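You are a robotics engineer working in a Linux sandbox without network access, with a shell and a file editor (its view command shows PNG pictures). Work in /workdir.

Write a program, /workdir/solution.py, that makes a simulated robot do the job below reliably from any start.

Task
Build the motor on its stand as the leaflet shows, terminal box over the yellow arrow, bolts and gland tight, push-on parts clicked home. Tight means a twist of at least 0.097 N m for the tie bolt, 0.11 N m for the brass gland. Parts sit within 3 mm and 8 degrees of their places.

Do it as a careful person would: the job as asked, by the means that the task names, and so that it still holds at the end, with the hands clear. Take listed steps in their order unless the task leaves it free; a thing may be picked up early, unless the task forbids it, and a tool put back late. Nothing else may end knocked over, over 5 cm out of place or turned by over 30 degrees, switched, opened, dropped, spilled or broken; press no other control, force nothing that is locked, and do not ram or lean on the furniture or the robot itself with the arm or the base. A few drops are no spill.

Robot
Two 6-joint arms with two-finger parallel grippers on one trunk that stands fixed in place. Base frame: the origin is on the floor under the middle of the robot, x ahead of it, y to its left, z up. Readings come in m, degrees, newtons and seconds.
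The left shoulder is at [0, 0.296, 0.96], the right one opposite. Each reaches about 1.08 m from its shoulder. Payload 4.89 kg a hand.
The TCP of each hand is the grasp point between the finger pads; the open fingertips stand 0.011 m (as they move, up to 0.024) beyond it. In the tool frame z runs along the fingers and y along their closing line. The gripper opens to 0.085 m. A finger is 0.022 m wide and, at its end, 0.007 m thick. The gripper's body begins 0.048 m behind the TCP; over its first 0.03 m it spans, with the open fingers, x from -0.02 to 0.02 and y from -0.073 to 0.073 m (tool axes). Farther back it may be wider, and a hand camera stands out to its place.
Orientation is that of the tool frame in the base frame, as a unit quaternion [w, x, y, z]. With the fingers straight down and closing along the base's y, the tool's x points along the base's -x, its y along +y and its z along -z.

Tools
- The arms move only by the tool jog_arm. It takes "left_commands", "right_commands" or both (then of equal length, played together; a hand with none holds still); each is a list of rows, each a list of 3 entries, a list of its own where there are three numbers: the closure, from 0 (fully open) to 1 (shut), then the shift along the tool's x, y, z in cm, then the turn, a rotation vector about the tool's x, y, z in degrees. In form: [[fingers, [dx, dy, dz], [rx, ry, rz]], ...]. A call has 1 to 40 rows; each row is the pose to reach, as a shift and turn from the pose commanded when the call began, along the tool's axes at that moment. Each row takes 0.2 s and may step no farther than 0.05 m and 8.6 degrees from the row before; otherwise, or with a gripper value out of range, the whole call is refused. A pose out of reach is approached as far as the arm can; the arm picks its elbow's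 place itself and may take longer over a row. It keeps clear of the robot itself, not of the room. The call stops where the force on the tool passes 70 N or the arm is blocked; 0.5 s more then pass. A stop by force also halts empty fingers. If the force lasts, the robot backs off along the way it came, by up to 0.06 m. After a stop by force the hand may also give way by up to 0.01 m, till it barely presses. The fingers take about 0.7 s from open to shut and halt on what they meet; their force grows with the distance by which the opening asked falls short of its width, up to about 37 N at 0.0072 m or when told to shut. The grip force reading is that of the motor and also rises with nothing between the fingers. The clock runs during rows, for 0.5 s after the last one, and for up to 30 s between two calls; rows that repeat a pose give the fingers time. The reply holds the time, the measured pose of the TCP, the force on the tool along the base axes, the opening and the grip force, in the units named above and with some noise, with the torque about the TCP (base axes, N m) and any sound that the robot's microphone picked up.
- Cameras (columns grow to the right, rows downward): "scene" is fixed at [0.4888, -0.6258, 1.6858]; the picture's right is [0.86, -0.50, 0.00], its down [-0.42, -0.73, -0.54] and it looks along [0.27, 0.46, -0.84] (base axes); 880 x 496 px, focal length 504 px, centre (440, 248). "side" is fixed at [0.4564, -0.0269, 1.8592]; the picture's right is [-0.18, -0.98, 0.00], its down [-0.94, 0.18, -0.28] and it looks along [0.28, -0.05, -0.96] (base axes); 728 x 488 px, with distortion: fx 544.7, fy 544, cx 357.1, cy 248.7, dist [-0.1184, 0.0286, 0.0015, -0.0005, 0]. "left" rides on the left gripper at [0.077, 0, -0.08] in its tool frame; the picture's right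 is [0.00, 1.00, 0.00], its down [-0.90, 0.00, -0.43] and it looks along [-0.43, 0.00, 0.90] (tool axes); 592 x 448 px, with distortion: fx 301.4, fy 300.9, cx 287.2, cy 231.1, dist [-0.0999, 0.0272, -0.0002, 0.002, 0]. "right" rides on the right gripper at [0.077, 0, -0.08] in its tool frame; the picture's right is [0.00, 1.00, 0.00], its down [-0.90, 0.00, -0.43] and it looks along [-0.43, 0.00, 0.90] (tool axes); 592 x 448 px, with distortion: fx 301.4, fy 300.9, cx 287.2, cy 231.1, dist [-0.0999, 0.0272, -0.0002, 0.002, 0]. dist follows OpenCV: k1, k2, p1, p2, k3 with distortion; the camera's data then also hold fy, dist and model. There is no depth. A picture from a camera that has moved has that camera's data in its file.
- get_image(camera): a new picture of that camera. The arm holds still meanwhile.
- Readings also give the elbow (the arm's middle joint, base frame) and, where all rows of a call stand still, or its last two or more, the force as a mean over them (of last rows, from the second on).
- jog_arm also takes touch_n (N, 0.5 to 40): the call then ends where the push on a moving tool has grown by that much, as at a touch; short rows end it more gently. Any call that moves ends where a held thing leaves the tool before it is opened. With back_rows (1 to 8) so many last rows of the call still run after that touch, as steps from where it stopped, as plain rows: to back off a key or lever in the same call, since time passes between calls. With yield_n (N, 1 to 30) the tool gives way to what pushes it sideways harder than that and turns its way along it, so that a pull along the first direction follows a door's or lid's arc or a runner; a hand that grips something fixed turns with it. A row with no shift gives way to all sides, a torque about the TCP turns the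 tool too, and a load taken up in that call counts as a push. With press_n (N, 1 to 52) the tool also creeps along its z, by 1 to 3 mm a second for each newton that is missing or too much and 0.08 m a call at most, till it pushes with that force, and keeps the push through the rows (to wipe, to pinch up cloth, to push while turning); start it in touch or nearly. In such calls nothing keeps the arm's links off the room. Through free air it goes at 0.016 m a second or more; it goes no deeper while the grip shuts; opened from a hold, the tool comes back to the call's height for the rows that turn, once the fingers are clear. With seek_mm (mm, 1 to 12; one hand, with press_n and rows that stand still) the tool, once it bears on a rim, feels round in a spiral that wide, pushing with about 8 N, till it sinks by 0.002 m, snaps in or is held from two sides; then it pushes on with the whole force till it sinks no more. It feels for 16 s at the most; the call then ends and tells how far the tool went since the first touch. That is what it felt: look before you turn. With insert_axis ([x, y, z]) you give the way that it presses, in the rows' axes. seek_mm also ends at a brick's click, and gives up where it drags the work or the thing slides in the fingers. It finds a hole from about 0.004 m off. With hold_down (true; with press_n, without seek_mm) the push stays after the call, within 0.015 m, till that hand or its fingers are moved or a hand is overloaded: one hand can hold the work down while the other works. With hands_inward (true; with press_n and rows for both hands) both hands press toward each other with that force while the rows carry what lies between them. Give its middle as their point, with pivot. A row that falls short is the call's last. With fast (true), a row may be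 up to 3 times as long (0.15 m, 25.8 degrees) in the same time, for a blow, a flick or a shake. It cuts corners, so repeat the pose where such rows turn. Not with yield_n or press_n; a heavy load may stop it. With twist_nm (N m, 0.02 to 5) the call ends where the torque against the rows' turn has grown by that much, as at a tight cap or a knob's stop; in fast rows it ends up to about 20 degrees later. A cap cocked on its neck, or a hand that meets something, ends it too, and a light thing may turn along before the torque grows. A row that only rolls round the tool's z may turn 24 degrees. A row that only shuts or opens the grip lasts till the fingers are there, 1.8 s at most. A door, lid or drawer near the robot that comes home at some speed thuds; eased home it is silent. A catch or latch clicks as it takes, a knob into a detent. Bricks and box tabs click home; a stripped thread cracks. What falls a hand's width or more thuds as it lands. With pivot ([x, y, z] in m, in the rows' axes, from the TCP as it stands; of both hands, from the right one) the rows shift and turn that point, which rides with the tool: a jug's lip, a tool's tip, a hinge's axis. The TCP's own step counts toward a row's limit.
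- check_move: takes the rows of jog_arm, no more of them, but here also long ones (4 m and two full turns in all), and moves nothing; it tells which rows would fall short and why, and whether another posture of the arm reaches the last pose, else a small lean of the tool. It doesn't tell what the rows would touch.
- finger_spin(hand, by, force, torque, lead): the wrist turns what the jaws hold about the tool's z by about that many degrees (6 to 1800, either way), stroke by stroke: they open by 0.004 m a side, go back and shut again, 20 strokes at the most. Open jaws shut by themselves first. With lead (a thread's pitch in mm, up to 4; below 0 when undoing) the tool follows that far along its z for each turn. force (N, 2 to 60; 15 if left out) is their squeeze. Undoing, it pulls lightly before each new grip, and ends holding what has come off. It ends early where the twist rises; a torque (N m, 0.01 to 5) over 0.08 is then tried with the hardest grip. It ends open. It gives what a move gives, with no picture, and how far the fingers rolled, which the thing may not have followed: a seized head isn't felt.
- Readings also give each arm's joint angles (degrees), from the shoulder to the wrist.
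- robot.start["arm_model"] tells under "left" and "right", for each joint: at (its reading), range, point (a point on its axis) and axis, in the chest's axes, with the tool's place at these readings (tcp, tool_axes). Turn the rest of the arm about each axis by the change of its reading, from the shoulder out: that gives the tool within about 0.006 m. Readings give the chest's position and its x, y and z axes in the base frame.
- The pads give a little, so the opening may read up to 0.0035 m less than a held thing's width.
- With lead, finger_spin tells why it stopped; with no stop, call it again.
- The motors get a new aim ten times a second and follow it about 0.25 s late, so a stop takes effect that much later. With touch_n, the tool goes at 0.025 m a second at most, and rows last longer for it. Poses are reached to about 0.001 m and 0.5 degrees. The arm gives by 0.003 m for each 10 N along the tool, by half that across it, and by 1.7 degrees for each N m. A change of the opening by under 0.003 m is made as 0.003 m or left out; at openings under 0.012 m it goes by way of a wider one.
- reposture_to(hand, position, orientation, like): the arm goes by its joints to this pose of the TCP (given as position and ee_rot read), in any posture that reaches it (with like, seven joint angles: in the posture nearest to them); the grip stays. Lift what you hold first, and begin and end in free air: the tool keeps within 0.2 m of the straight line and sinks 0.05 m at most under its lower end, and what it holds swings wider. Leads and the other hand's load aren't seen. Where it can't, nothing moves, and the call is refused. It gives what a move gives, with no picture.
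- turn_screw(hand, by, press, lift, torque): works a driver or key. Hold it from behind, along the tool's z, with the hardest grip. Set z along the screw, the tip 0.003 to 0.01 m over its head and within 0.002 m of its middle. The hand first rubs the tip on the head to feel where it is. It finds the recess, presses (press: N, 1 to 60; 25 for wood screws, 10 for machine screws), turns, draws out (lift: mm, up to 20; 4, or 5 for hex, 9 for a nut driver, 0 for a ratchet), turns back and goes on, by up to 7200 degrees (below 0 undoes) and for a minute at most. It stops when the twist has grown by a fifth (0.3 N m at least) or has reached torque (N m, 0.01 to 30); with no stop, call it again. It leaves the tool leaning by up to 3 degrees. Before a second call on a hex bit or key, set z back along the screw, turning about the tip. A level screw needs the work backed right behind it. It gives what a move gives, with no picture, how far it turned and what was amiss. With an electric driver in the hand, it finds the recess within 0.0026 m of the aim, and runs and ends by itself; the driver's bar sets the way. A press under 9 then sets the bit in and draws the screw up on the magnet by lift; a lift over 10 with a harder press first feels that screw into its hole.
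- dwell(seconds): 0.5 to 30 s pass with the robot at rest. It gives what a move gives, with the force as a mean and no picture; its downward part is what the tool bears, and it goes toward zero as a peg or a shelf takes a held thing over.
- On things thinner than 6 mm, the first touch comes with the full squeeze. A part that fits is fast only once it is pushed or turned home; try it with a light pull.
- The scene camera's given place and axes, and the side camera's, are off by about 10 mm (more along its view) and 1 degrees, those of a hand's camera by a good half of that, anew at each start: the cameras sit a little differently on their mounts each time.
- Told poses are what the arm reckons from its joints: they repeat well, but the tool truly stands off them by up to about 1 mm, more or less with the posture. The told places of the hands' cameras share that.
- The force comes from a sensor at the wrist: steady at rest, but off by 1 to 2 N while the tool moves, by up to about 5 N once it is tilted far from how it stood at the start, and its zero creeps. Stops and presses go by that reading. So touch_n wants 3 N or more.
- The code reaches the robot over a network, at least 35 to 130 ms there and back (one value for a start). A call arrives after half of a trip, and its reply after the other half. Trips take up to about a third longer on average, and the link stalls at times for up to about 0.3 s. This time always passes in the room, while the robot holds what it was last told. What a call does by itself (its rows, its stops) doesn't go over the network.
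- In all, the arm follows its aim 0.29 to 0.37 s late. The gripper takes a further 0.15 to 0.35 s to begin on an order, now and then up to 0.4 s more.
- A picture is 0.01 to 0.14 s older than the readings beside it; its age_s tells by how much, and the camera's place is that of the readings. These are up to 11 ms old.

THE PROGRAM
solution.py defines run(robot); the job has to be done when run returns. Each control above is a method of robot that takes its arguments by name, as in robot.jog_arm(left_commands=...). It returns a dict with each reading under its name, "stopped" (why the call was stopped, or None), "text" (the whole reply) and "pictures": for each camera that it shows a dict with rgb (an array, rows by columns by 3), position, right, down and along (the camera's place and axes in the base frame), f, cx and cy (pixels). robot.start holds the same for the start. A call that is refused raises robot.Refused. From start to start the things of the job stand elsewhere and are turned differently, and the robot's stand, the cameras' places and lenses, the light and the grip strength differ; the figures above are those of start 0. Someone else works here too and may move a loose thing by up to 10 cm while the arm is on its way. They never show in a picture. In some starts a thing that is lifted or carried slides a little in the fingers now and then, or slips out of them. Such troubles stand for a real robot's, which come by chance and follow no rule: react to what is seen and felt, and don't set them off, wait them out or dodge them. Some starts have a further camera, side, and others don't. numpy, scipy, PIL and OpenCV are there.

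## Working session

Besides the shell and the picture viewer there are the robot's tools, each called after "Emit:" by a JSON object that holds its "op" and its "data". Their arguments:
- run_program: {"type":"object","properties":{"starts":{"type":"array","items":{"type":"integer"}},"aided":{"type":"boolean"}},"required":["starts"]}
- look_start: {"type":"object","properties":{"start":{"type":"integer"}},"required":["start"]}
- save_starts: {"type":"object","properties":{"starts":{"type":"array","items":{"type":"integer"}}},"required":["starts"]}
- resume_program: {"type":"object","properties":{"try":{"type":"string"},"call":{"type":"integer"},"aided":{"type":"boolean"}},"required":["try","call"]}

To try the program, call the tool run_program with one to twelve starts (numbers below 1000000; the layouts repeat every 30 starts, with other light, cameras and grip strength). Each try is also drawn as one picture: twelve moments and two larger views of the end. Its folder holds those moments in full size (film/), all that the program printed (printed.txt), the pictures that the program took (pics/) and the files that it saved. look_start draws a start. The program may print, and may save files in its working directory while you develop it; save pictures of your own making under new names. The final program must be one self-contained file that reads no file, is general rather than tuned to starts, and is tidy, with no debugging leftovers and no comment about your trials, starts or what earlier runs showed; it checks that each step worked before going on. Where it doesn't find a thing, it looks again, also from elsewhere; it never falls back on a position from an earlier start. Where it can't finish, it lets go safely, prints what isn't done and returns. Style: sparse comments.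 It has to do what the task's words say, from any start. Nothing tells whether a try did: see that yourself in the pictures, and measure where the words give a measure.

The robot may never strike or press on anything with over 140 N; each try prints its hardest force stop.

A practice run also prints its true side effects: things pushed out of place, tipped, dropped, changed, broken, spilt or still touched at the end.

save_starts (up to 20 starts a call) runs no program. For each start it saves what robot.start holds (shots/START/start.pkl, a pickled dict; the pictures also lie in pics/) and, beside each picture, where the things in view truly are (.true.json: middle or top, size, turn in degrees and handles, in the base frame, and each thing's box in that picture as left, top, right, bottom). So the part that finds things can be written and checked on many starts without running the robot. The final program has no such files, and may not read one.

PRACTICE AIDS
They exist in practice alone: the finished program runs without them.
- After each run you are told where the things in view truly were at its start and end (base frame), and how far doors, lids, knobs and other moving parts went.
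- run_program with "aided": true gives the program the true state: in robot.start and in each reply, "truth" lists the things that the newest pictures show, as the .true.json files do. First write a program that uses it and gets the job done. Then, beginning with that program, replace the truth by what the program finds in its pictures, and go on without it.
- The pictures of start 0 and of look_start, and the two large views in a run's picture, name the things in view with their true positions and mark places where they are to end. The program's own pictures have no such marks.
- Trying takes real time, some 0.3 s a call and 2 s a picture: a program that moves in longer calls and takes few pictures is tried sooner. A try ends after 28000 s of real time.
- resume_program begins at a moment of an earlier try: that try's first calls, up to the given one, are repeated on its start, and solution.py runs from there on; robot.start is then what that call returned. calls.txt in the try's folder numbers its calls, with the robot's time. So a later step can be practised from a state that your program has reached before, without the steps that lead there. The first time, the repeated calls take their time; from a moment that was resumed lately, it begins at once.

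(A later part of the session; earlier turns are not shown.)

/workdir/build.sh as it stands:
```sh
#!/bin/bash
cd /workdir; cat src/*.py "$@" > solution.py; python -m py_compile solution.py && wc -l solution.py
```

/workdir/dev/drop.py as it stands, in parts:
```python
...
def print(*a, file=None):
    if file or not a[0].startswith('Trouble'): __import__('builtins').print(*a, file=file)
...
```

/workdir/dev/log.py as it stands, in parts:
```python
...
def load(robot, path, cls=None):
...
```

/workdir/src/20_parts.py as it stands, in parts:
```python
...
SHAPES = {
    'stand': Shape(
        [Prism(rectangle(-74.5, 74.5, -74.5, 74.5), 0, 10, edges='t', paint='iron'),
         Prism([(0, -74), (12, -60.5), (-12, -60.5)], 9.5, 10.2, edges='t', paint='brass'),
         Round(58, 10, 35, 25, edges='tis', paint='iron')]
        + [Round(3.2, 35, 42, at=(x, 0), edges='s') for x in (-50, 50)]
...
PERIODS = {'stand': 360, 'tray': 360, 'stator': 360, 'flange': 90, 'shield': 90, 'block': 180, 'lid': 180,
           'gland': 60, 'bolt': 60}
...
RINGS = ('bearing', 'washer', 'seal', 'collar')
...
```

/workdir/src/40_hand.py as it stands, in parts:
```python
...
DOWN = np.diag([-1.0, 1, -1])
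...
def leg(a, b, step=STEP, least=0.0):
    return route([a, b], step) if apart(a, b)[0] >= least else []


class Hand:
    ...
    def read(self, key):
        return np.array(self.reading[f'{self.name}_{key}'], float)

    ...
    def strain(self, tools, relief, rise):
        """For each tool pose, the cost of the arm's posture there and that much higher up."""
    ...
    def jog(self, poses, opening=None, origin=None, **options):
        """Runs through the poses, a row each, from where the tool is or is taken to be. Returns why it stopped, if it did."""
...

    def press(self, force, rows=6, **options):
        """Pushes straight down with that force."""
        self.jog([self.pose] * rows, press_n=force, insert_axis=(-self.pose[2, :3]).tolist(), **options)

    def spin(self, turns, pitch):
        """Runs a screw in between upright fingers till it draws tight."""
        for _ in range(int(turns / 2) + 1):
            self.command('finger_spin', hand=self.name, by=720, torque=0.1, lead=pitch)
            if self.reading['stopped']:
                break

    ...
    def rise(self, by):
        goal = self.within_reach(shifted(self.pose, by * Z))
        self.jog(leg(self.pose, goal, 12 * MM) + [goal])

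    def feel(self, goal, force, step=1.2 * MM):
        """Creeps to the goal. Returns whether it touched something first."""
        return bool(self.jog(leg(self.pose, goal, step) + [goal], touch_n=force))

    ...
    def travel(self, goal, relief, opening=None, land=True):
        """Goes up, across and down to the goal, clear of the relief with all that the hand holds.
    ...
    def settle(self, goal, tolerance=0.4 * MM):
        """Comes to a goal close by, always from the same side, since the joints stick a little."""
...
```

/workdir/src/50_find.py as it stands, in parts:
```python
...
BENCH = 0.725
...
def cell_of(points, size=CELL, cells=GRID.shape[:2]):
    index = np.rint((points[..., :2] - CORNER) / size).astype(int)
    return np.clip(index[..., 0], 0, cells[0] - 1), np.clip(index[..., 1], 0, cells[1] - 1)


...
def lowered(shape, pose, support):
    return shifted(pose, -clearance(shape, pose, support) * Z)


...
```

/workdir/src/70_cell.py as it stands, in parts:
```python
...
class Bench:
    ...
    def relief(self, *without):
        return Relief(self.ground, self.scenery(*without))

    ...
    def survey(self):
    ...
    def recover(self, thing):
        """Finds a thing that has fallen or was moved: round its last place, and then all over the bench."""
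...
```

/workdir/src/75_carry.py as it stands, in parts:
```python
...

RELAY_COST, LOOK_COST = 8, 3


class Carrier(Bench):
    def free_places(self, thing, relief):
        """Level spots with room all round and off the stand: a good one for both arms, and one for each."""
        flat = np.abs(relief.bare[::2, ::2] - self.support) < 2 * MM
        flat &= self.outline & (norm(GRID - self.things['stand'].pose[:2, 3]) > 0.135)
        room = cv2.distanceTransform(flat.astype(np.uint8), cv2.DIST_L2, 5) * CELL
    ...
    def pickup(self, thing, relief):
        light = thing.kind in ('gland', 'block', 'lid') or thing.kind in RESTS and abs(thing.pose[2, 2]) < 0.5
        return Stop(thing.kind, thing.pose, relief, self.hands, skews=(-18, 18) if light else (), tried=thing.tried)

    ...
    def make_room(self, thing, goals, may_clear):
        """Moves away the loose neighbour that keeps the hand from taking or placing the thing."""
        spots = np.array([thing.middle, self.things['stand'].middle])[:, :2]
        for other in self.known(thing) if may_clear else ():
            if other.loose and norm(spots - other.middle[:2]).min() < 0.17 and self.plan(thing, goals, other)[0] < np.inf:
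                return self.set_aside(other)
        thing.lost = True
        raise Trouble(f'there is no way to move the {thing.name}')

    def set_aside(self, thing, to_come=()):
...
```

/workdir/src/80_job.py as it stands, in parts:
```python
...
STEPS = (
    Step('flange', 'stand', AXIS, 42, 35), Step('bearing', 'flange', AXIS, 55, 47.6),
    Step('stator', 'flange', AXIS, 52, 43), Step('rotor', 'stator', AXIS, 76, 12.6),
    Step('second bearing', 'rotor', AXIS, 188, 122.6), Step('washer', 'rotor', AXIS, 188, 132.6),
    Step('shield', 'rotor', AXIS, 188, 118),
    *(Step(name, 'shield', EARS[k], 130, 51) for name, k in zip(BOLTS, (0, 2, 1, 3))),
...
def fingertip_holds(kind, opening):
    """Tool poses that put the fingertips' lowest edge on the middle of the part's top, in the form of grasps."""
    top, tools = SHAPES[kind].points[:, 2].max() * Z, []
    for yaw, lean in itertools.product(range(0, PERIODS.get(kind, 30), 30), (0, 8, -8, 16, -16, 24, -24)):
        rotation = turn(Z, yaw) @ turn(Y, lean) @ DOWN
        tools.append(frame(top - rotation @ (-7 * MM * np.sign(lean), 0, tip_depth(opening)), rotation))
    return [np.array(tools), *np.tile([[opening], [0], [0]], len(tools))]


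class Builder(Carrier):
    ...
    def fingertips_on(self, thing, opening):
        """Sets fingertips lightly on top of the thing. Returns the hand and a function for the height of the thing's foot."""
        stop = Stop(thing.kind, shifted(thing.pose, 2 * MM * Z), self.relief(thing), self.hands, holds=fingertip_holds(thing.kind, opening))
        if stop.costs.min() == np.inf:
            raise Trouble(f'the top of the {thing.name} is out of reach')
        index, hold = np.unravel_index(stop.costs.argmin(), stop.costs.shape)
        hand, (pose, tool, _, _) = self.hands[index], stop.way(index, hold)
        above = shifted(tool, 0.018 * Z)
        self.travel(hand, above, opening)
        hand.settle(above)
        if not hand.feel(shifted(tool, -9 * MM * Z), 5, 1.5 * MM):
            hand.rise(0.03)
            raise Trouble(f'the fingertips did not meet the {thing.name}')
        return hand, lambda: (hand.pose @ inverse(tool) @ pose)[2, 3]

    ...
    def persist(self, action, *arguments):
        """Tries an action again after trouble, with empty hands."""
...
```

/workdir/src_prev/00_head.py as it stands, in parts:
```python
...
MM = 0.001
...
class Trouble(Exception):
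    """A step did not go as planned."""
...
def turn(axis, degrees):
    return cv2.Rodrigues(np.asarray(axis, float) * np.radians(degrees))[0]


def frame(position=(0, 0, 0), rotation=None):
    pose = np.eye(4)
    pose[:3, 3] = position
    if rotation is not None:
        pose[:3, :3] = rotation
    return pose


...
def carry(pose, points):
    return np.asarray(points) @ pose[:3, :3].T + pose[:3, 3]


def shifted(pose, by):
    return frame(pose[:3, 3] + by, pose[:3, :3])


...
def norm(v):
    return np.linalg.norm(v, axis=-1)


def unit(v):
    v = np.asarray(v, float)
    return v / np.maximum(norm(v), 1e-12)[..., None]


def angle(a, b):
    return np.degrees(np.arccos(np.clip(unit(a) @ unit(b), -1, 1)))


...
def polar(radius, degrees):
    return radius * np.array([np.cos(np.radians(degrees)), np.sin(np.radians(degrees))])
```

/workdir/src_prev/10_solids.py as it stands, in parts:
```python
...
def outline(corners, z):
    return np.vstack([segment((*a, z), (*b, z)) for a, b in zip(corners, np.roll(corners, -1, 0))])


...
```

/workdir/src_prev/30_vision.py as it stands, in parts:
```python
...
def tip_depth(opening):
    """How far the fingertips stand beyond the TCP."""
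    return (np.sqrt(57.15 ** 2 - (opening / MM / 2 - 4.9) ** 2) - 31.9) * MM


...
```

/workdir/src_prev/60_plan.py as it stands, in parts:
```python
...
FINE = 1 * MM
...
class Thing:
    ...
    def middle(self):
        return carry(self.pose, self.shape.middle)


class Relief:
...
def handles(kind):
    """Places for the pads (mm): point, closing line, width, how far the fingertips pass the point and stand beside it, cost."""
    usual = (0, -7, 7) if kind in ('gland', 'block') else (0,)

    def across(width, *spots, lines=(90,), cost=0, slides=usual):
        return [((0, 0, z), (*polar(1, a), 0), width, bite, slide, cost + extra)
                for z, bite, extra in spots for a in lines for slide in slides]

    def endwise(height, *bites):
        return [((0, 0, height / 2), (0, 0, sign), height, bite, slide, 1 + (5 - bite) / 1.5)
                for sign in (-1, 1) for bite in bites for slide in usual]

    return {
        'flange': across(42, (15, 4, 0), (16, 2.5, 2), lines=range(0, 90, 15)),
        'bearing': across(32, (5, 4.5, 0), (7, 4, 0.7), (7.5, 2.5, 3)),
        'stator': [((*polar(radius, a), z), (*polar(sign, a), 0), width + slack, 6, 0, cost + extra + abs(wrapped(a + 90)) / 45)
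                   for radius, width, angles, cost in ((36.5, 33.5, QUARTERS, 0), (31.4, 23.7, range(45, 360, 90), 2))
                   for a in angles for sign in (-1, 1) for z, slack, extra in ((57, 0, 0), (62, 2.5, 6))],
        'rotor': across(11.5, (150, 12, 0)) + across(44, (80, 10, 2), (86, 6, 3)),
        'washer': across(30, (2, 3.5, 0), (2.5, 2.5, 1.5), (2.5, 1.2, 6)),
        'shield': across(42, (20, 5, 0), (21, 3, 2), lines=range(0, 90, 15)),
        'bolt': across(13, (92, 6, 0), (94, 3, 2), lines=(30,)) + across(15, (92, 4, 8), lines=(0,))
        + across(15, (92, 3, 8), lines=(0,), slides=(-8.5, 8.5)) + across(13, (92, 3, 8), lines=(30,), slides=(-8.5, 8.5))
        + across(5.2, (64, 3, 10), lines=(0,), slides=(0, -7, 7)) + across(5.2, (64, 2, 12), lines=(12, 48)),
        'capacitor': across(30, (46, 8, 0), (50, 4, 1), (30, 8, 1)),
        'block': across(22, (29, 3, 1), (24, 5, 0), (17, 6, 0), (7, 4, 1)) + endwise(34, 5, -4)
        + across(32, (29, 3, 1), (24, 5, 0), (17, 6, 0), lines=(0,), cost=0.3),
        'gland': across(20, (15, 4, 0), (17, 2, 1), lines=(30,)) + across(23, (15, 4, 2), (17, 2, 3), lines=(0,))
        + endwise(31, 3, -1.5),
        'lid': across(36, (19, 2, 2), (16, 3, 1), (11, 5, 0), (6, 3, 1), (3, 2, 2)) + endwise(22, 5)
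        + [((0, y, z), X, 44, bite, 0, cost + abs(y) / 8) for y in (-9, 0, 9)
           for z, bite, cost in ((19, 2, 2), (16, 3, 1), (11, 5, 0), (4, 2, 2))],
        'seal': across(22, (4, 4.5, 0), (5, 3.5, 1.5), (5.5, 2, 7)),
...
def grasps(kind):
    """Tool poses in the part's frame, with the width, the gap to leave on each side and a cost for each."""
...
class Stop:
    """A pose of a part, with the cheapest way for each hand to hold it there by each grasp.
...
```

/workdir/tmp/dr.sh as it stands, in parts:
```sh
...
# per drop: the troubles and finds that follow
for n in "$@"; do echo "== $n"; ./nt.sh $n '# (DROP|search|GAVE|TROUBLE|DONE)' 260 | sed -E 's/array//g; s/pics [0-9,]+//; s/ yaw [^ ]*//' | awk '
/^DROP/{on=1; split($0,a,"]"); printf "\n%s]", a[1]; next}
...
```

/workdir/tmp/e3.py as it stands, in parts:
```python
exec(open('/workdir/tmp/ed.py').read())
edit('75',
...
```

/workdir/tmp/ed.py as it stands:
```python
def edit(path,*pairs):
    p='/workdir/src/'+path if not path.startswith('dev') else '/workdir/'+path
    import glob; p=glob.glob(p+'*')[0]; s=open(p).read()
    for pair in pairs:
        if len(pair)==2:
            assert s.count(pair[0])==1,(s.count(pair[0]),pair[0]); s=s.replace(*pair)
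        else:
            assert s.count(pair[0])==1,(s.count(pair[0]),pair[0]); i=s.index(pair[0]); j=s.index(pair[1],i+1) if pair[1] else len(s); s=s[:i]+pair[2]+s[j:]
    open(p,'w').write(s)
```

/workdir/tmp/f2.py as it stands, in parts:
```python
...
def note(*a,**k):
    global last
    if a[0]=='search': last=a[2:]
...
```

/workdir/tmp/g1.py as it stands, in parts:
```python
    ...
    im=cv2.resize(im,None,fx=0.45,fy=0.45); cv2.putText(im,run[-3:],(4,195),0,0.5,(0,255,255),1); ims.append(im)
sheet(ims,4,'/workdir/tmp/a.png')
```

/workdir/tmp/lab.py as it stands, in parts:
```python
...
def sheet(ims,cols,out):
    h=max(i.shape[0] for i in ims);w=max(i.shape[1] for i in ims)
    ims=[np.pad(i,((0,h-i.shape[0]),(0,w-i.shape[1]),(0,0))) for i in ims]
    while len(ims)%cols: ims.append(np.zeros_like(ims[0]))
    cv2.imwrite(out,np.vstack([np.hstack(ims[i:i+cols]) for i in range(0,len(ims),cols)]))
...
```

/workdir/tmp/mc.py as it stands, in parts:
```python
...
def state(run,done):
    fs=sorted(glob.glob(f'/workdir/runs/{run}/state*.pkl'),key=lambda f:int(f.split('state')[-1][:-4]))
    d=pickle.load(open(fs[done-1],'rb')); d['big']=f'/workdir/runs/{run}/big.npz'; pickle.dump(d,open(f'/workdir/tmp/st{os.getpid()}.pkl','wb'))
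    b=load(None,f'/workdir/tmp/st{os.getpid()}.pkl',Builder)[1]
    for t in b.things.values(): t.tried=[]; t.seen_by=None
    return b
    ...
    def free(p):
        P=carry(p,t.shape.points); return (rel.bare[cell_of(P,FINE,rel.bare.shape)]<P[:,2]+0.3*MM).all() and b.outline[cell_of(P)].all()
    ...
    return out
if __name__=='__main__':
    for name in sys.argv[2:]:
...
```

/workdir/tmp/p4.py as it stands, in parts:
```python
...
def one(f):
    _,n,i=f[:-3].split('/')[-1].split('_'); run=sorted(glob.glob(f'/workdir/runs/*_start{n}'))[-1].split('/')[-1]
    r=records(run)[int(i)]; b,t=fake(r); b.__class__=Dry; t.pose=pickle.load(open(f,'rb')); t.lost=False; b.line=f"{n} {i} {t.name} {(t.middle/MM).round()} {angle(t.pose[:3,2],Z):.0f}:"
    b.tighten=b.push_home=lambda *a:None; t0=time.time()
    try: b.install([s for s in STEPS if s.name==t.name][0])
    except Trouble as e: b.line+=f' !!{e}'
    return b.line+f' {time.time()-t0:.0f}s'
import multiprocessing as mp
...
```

```bash
cd /workdir; cat > tmp/e4.py <<'EOF'
exec(open('/workdir/tmp/ed.py').read())
edit('60',
 ("usual = (0, -7, 7) if kind in ('gland', 'block') else (0,)", "usual = (0, -7, 7) if kind in ('gland', 'block', 'capacitor', *RINGS) else (0,)"),
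 ("across(30, (46, 8, 0), (50, 4, 1), (30, 8, 1)),", "across(30, (46, 8, 0), (50, 4, 1), (30, 8, 1), (10, 4, 4)) + endwise(56, 3, -4),"),
 ("across(44, (80, 10, 2), (86, 6, 3)),", "across(44, (80, 10, 2), (86, 6, 3), (66, 4, 6), (78, 3, 6)),"))
EOF
python tmp/e4.py; time python tmp/mc.py 12 rotor washer capacitor seal collar; cat > tmp/mc2.py <<'EOF'
exec(open('/workdir/tmp/mc.py').read().split("if __name__")[0])
ims=[]
for k in sys.argv[1:]:
    for run,name,pose,c,c2 in pickle.load(open(f'/workdir/tmp/mc_{k}.pk','rb')):
        if min(c,c2)<np.inf: continue
        i=[s.name for s in STEPS].index(name); b=state(run,i); t=b.things[name]; t.pose=pose; rel=b.relief(t)
        im=cv2.applyColorMap(np.clip(np.sqrt(np.maximum(rel.bare-BENCH,0)/0.2)*255,0,255).astype(np.uint8),cv2.COLORMAP_VIRIDIS)
        im[cell_of(carry(pose,t.shape.dense),FINE,rel.bare.shape)]=(0,0,255)
        x,y=cell_of(t.middle,FINE,rel.bare.shape); im=np.pad(im,((90,90),(90,90),(0,0)))[x:x+180,y:y+180][::-1,::-1].copy()
        cv2.putText(im,f'{k} {t.middle[0]:.2f} {t.middle[1]:.2f}',(2,12),0,0.4,(255,255,255)); ims.append(im)
sheet(ims,8,'/workdir/tmp/a.png')
EOF
python tmp/mc2.py bolt rotor washer capacitor seal collar lid
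```

```text
rotor 84 inf 3 still inf 3 >30 0
washer 84 inf 2 still inf 2 >30 7
capacitor 84 inf 5 still inf 5 >30 0
seal 84 inf 6 still inf 6 >30 1
collar 84 inf 8 still inf 8 >30 1
real	3m13.864s
user	5m21.269s
sys	0m29.173s
```

View /workdir/tmp/a.png

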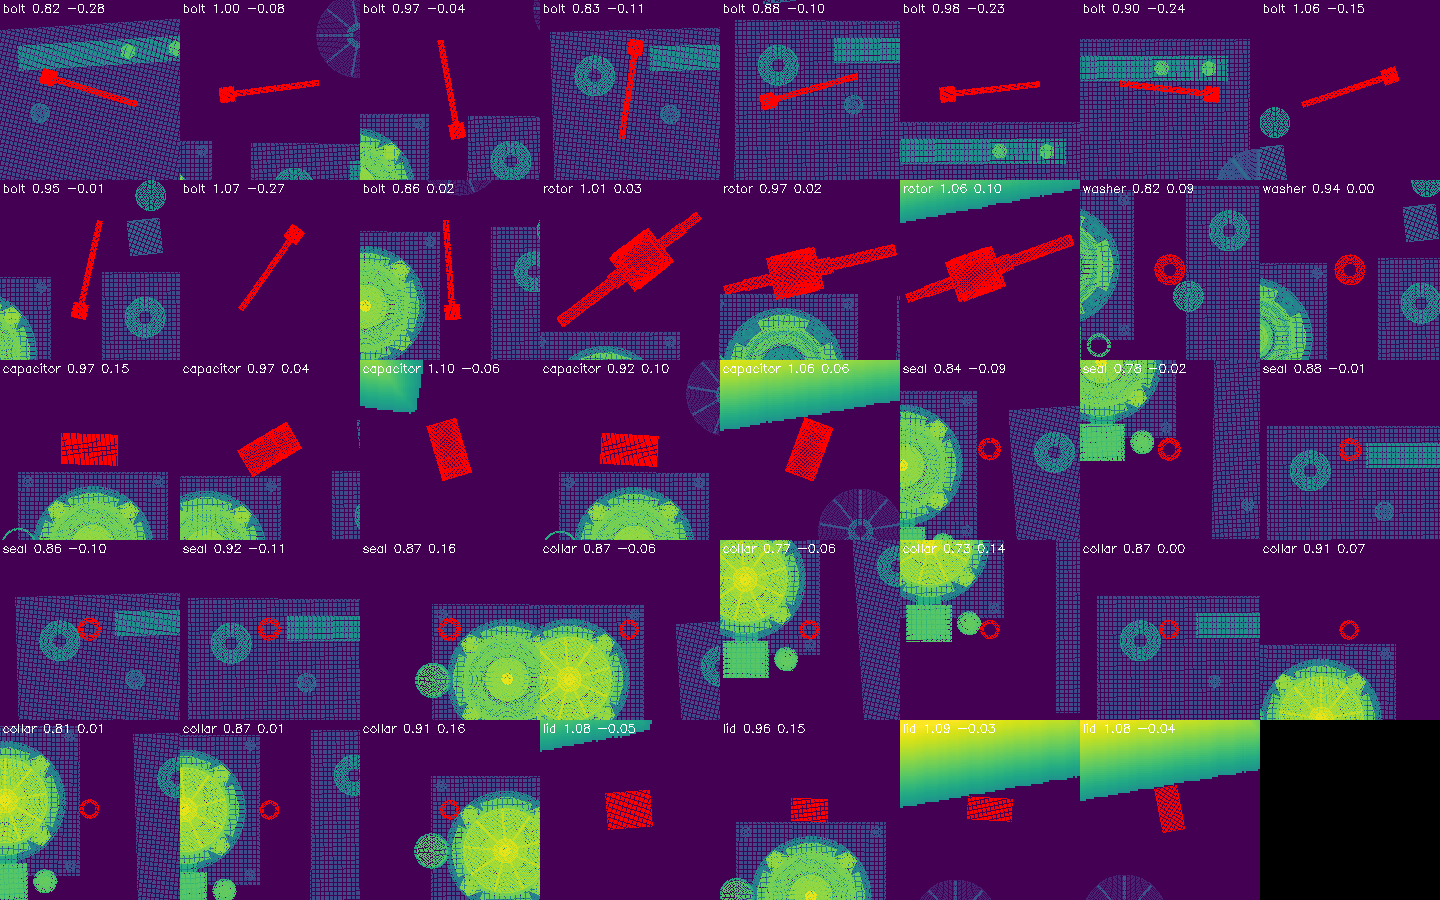

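```bash
cd /workdir; cat > tmp/e5.py <<'EOF'
exec(open('/workdir/tmp/ed.py').read())
edit('75',
 ("""RELAY_COST, LOOK_COST = 8, 3
""", '''RELAY_COST, LOOK_COST = 8, 3


def fingertips_at(point, yaw, lean, opening=0):
    """The tool pose that puts the fingertips' lowest edge on the point."""
    rotation = turn(Z, yaw) @ turn(Y, lean) @ DOWN
    return frame(point - rotation @ (-7 * MM * np.sign(lean), 0, tip_depth(opening)), rotation)
'''),
 ('''        """Moves away the loose neighbour that keeps the hand from taking or placing the thing."""
''', '''        """Moves away the loose neighbour that keeps the hand from taking or placing the thing, or else drags it free."""
'''),
 ("""        thing.lost = True
        raise Trouble(f'there is no way to move the {thing.name}')
""", '''        thing.lost, relief = True, self.relief(thing)
        cost, *how = min(self.drags(thing, relief), key=first, default=[np.inf])
        if cost == np.inf:
            raise Trouble(f'there is no way to move the {thing.name}')
        self.drag(thing, *how)

    def drags(self, thing, relief):
        """For a thing that no grasp fits, ways to draw it to where one does: cost, hand, tool pose and shift."""
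        def pickup_cost(by):
            return Stop(thing.kind, lowered(thing.shape, shifted(thing.pose, by), self.support), relief, self.hands).costs.min()

        if self.pickup(thing, relief).costs.min() < np.inf:
            return
        body = carry(thing.pose, thing.shape.points)
        top = body[body[:, 2] > body[:, 2].max() - 1 * MM].mean(0)
        for length, direction in itertools.product((25 * MM, 45 * MM, 70 * MM), range(0, 360, 30)):
            by = np.r_[polar(length, direction), 0]
            swept = body + np.linspace(0.2, 1, 9)[:, None, None] * by
            if (relief.bare[cell_of(swept, FINE, relief.bare.shape)] > swept[..., 2] + 2 * MM).any() or not self.outline[cell_of(swept)].all():
                continue
            leans, yaws = np.indices((6, 12)).reshape(2, -1) * [[-9], [30]]
            tools = np.array([fingertips_at(top + 3 * MM * unit(by), *way) for way in zip(yaws, leans)])
            paths = [np.array([shifted(tool, share * by) for tool in tools]) for share in (0, 0.5, 1)]
            crowding = np.max([relief.crowding(path, 0) for path in paths], 0) + (leans / 16) ** 2
            costs = np.array([crowding + np.max([hand.strain(path, relief, 0.03) for path in paths], 0) for hand in self.hands])
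            if costs.min() < np.inf:
                index, way = np.unravel_index(costs.argmin(), costs.shape)
                yield costs.min() + pickup_cost(by) + length / (10 * MM), self.hands[index], tools[way], by

    def drag(self, thing, hand, tool, by):
        note('drag', thing.name, hand.name, by / MM, 'lean', angle(tool[:3, 2], -Z))
        if self.touch(hand, tool, 0):
            hand.press(4, by=by)
        hand.rise(0.03)
        thing.pose = shifted(thing.pose, by)

    def touch(self, hand, tool, opening):
        """Brings the fingertips down to about that pose. Returns whether they met something."""
        above = shifted(tool, 0.018 * Z)
        self.travel(hand, above, opening)
        hand.settle(above)
        return hand.feel(shifted(tool, -9 * MM * Z), 5, 1.5 * MM)
'''))
edit('40',
 ('''    def press(self, force, rows=6, **options):
''', "    def spin(", '''    def press(self, force, rows=6, by=0 * Z, **options):
        """Pushes straight down with that force while the tool stands for so many rows, or shifts by so much."""
        start = self.pose
        poses = leg(start, shifted(start, by), 3 * MM) if by.any() else [start] * rows
        self.jog(poses, press_n=force, insert_axis=(-start[2, :3]).tolist(), **options)

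'''))
edit('80',
 ('''    """Tool poses that put the fingertips' lowest edge on the middle of the part's top, in the form of grasps."""
''', "    return [np.array(tools)", '''    """Tool poses with the fingertips on the middle of the part's top, in the form of grasps."""
    top = SHAPES[kind].points[:, 2].max() * Z
    tools = [fingertips_at(top, yaw, lean, opening) for yaw in range(0, PERIODS.get(kind, 30), 30) for lean in (0, 8, -8, 16, -16, 24, -24)]
'''),
 ("""        above = shifted(tool, 0.018 * Z)
        self.travel(hand, above, opening)
        hand.settle(above)
        if not hand.feel(shifted(tool, -9 * MM * Z), 5, 1.5 * MM):
""", """        if not self.touch(hand, tool, opening):
"""))
EOF
python tmp/e5.py; cat > tmp/mc3.py <<'EOF'
exec(open('/workdir/tmp/mc.py').read().split("if __name__")[0])
def two(a):
    run,name,pose,c,c2=a
    i=[s.name for s in STEPS].index(name); b=state(run,i); t=b.things[name]; t.pose=pose; rel=b.relief(t); t0=time.time()
    cost,*how=min(b.drags(t,rel),key=first,default=[np.inf])
    return f'{name} {t.middle[:2]/MM} {cost:.0f} '+(f'{how[2][:2]/MM} lean {angle(how[1][:3,2],-Z):.0f}' if how else '')+f' {time.time()-t0:.0f}s'
A=[a for k in sys.argv[1:] for a in pickle.load(open(f'/workdir/tmp/mc_{k}.pk','rb')) if min(a[3:])==np.inf]
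with mp.Pool(2) as P: print(' | '.join(P.map(two,A,1)))
EOF
time python tmp/mc3.py bolt rotor washer capacitor seal collar lid
```

```text
second bolt [ 820.7 -277.7] 19 [-39.  -22.5] lean 9 1s | second bolt [996.3 -81.7] inf [25.  0.] lean 36 1s | second bolt [969.2 -45. ] 26 [45.  0.] lean 27 1s | second bolt [ 830.  -107.6] 15 [45.  0.] lean 9 1s | second bolt [ 880.8 -100.7] 15 [-12.5  21.7] lean 0 1s | second bolt [ 981.9 -226.4] inf [25.  0.] lean 18 1s | second bolt [ 899.2 -244. ] 25 [-60.6  35. ] lean 36 1s | second bolt [1060.2 -150.2] inf [ -0. -70.] lean 36 0s | second bolt [953.  -13.6] 30 [25.  0.] lean 18 1s | second bolt [1072.4 -267.2] 34 [-60.6 -35. ] lean 45 1s | second bolt [856.8  15.2] 61 [-39.  -22.5] lean 18 1s | rotor [1007.3   26.2] 26 [ 0. 70.] lean 45 1s | rotor [968.6  23.5] inf  1s | rotor [1063.5   97.7] 20 [-25.   0.] lean 36 1s | washer [815.7  89.7] inf  1s | washer [938.5   1.6] inf [25.  0.] lean 27 4s | capacitor [967.1 153. ] 21 [ 0. 70.] lean 45 2s | capacitor [972.2  36. ] 22 [ 12.5 -21.7] lean 36 2s | capacitor [1100.1  -56.8] inf  1s | capacitor [917.7 104.2] 16 [21.7 12.5] lean 45 3s | capacitor [1055.1   56.4] inf  0s | seal [836.5 -87.1] 16 [70.  0.] lean 27 7s | seal [783.1 -17.7] 14 [-39.  -22.5] lean 36 11s | seal [875.7  -9.5] 12 [-70.   0.] lean 9 6s | seal [ 855.4 -102.9] inf  1s | seal [ 919.4 -107.7] 14 [-70.   0.] lean 9 4s | seal [870.2 156.7] 23 [-35.   60.6] lean 36 4s | collar [869.8 -59.7] 16 [ -0. -45.] lean 27 7s | collar [769.8 -63.8] 11 [ -0. -45.] lean 27 8s | collar [733.8 139.6] inf  1s | collar [866.    1.4] inf  1s | collar [909.6  71.3] 25 [ -0. -70.] lean 36 2s | collar [812.4  14.9] 13 [-12.5 -21.7] lean 18 12s | collar [870.5  14.9] 15 [ -0. -25.] lean 18 9s | collar [911.8 155.6] inf  1s | lid [1079.8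  -51.5] inf  1s | lid [956.5 150.9] inf  1s | lid [1086.5  -29.3] inf  0s | lid [1081.5  -40.2] inf  0s
real	0m55.423s
user	1m43.847s
sys	0m5.219s
```

```bash
cd /workdir; cat > tmp/e6.py <<'EOF'
exec(open('/workdir/tmp/ed.py').read())
edit('75',
 ("""        def pickup_cost(by):
            return Stop(thing.kind, lowered(thing.shape, shifted(thing.pose, by), self.support), relief, self.hands).costs.min()
""", """        def pickup_cost(by):
            pose = lowered(thing.shape, shifted(thing.pose, by), self.support)
            return min(Stop(thing.kind, pose, relief, self.hands).costs.min(), 150 + by[0] / MM)
"""),
 ("ways to draw it to where one does: cost", "ways to draw it to where one does, or at least nearer: cost"))
EOF
python tmp/e6.py; cat > dev/drag.py <<'EOF'

def real_run(robot):
    b = Builder(robot)
    b.survey()
    rng = np.random.default_rng(1)
    for name in ('first bolt', 'washer', 'collar', 'rotor', 'gland'):
        t = b.things[name]
        try:
            if name not in ('rotor', 'gland'): b.persist(b.set_aside, t)
            for k in range(2):
                t.lost = True; b.recover(t)
                real = b.pickup
                class No: costs = np.array([np.inf])
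                b.pickup = lambda *a: No
                ways = sorted(b.drags(t, b.relief(t)), key=first)
                b.pickup = real
                ways = [w for w in ways if norm(w[3]) > 0.04 and (k == 0 or angle(w[2][:3, 2], -Z) > 5)] or ways
                way = ways[rng.integers(min(len(ways), 6))]
                if k:
                    by = way[3]; top = carry(t.pose, t.shape.points); top = top[top[:, 2] > top[:, 2].max() - MM].mean(0)
                    tool = fingertips_at(top + 3 * MM * unit(by), 0, -27)
                    if way[1].strain(tool[None], b.relief(t), 0.03)[0] + b.relief(t).crowding(np.array([tool, shifted(tool, by)]), 0).max() < np.inf: way = (0, way[1], tool, by)
                b.drag(t, *way[1:])
            t.lost = True; b.recover(t)
        except Trouble as e:
            note('TROUBLE', str(e))
EOF
./build.sh dev/log.py dev/drag.py
```

```text
2103 solution.py
```

Emit:
{"op": "run_program", "data": {"starts": [110], "aided": true}}

```text
start 110: the program ran to its end; ended at 889 s after 297 calls; force stops 0; side effects: none; picture: runs/032_start110/film.png
truly, at the start (base frame, m): motor flange middle [0.698, 0.207, 0.735], turned 166.0 degrees; stator frame middle [0.87, 0.307, 0.765], turned 95.0 degrees; rear shield middle [0.691, 0.425, 0.738], turned -133.0 degrees; small rotor middle [0.944, -0.059, 0.813], turned 33.0 degrees; sealed bearing middle [0.665, -0.106, 0.752], turned -88.0 degrees; sealed bearing middle [0.667, -0.166, 0.752], turned -88.0 degrees; preload washer middle [0.67, -0.226, 0.749], turned -88.0 degrees; shaft seal middle [0.672, -0.281, 0.751], turned -88.0 degrees; motor capacitor middle [0.683, -0.45, 0.753], turned 111.0 degrees; terminal block middle [0.941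, -0.373, 0.742], turned 9.0 degrees; tie bolt middle [0.853, -0.179, 0.784], turned -88.0 degrees; tie bolt middle [0.855, -0.227, 0.784], turned -88.0 degrees; tie bolt middle [0.857, -0.275, 0.784], turned -88.0 degrees; tie bolt middle [0.859, -0.323, 0.784], turned -88.0 degrees; brass gland middle [0.756, -0.233, 0.745], turned 29.0 degrees; terminal box lid middle [1.015, -0.157, 0.736], turned 116.0 degrees
truly, at the end (base frame, m): motor flange middle [0.698, 0.207, 0.735], turned 166.0 degrees; stator frame middle [0.87, 0.307, 0.765], turned 95.0 degrees; rear shield middle [0.691, 0.425, 0.738], turned -133.0 degrees; small rotor middle [0.87, -0.034, 0.756], turned 30.0 degrees; sealed bearing middle [0.665, -0.106, 0.752], turned -88.0 degrees; sealed bearing middle [0.667, -0.166, 0.752], turned -88.0 degrees; preload washer middle [0.698, -0.547, 0.727], turned -135.0 degrees; shaft seal middle [0.672, -0.281, 0.751], turned -88.0 degrees; motor capacitor middle [0.683, -0.45, 0.753], turned 111.0 degrees; terminal block middle [0.941, -0.373, 0.742], turned 9.0 degrees; tie bolt middle [0.806, 0.517, 0.73], turned 5.0 degrees; tie bolt middle [0.855, -0.227, 0.784], turned -88.0 degrees; tie bolt middle [0.857, -0.275, 0.784], turned -88.0 degrees; tie bolt middle [0.858, -0.323, 0.784], turned -88.0 degrees; brass gland middle [0.752, -0.234, 0.745], turned 41.0 degrees; terminal box lid middle [1.015, -0.157, 0.736], turned 116.0 degrees
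```

```bash
cd /workdir; grep -E "# (search|drag|TROUBLE)|press_n" runs/032_start110/log.txt | sed -E 's/  +/ /g; s/jog_arm //; s/, .insert_axis.: \[[^]]*\]//; s/pics [0-9,]+ //; s/est-true \[[^]]*\]//' | tail -n +13 | cut -c1-150
```

```text
 # search first bolt 0.87  tilt 88.5/88 yaw -178.4/5.0 true [833. 475. 730.] [-7. 17.]
 # drag first bolt left [-39. 22.5 0. ] lean 0.0
61 165s l 17 {'press_n': 4} p [790.5 541.1 761.8] F [ 1.4 -0.6 3.1] o 0.0 g 26 
 # search first bolt 0.86  tilt 88.2/88 yaw -178.0/5.0 true [794. 497. 730.] [-7. 17.]
 # drag first bolt left [12.5 21.7 0. ] lean 27.0
76 203s l 11 {'press_n': 4} p [801. 562.5 764.1] F [-0.7 -1.8 5. ] o 0.0 g 26 
 # search first bolt 0.93  tilt 88.9/88 yaw -178.9/5.0 true [806. 517. 730.] [-7. 17.]
 # search washer 1.18  tilt 4.9/0 yaw -0.0/-135.0 true [ 741. -496. 727.] [0. 4.]
 # drag washer right [-22.5 -39. 0. ] lean 0.0
122 342s r 17 {'press_n': 4} p [ 717.8 -537.3 753.2] F [1.4 1.6 3.7] o 0.0 g 25 
 # search washer 1.16  tilt 13.3/0 yaw 90.4/-135.0 true [ 719. -535. 727.] [0. 4.]
 # drag washer right [-21.7 -12.5 0. ] lean 27.0
136 405s r 11 {'press_n': 4} p [ 690. -547.8 755.5] F [3.3 1.7 3.3] o 0.0 g 26 
 # search washer 1.15  tilt 8.9/0 yaw -0.4/-135.0 true [ 698. -547. 727.] [0. 4.]
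 # search collar 1.38 no truth
 # drag collar right [ 22.5 -39. 0. ] lean 0.0
179 545s r 17 {'press_n': 4} p [ 773. -460.2 748.9] F [-1.8 2.8 5.5] o 0.0 g 28 
 # search collar 1.37 no truth
 # drag collar right [ 0. 45. 0.] lean 27.0
196 610s r 17 {'press_n': 4} p [ 749.5 -380. 751.2] F [-0.2 -4.6 6. ] o 0.0 g 26 
 # search collar 1.4 no truth
 # search rotor 1.04  tilt 0.1/0 yaw -0.2/33.0 true [944. -59. 813.] [ 0. 175.]
 # drag rotor right [-39. 22.5 0. ] lean 18.0
223 681s r 17 {'press_n': 4} p [901.5 -35.6 917.5] F [ 1.4 0.1 -0.1] o 0.0 g 27 
 # search rotor 0.93  tilt 75.9/74 yaw -126.6/31.0 true [868. -34. 756.] [-23. 85.]
 # drag rotor left [70. 0. 0.] lean 27.0
242 734s l 26 {'press_n': 4} p [871.6 18.3 797.9] F [0.3 0. 1.5] o 0.0 g 28 
 # search rotor 0.86  tilt 77.2/74 yaw -128.5/30.0 true [870. -34. 756.] [-22. 83.]
 # search gland 0.96  tilt 88.6/90 yaw 28.0/29.0 true [ 756. -233. 745.] [10. 30.]
 # drag gland right [ 22.5 -39. 0. ] lean 0.0
269 814s r 17 {'press_n': 4} p [ 779.8 -274.8 767.1] F [0. 1. 0.6] o 0.0 g 29 
 # search gland 1.04  tilt 90.3/90 yaw 42.6/43.0 true [ 753. -234. 745.] [10. 30.]
 # drag gland right [70. 0. 0.] lean 36.0
286 868s r 26 {'press_n': 4} p [ 816.2 -233.8 760.8] F [0.1 1.4 3.2] o 0.0 g 26 
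 # search gland 1.02  tilt 91.0/90 yaw 40.4/41.0 true [ 752. -234. 745.] [10. 30.]
```

```bash
cd /workdir; cat build.sh; wc -l src/*.py dev/*.py; ls runs | tail -20
```

```text
#!/bin/bash
cd /workdir; cat src/*.py "$@" > solution.py; python -m py_compile solution.py && wc -l solution.py
    94 src/00_head.py
   178 src/10_solids.py
    98 src/20_parts.py
   190 src/30_vision.py
    71 src/35_calib.py
   223 src/40_hand.py
   332 src/50_find.py
   178 src/60_plan.py
   154 src/70_cell.py
   249 src/75_carry.py
   207 src/80_job.py
    60 dev/base.py
    26 dev/drag.py
    42 dev/drop.py
    14 dev/e1.py
    39 dev/e2.py
    51 dev/e3.py
    26 dev/kin.py
   103 dev/log.py
    14 dev/seal.py
    15 dev/strip.py
    19 dev/survey.py
  2383 total
028_start151
028_start153
028_start154
028_start157
028_start158
028_start160
028_start162
028_start163
029_start159
029_start164
029_start166
029_start168
029_start170
029_start171
029_start172
029_start173
030_start180
031_start100
031_start104
032_start110
```

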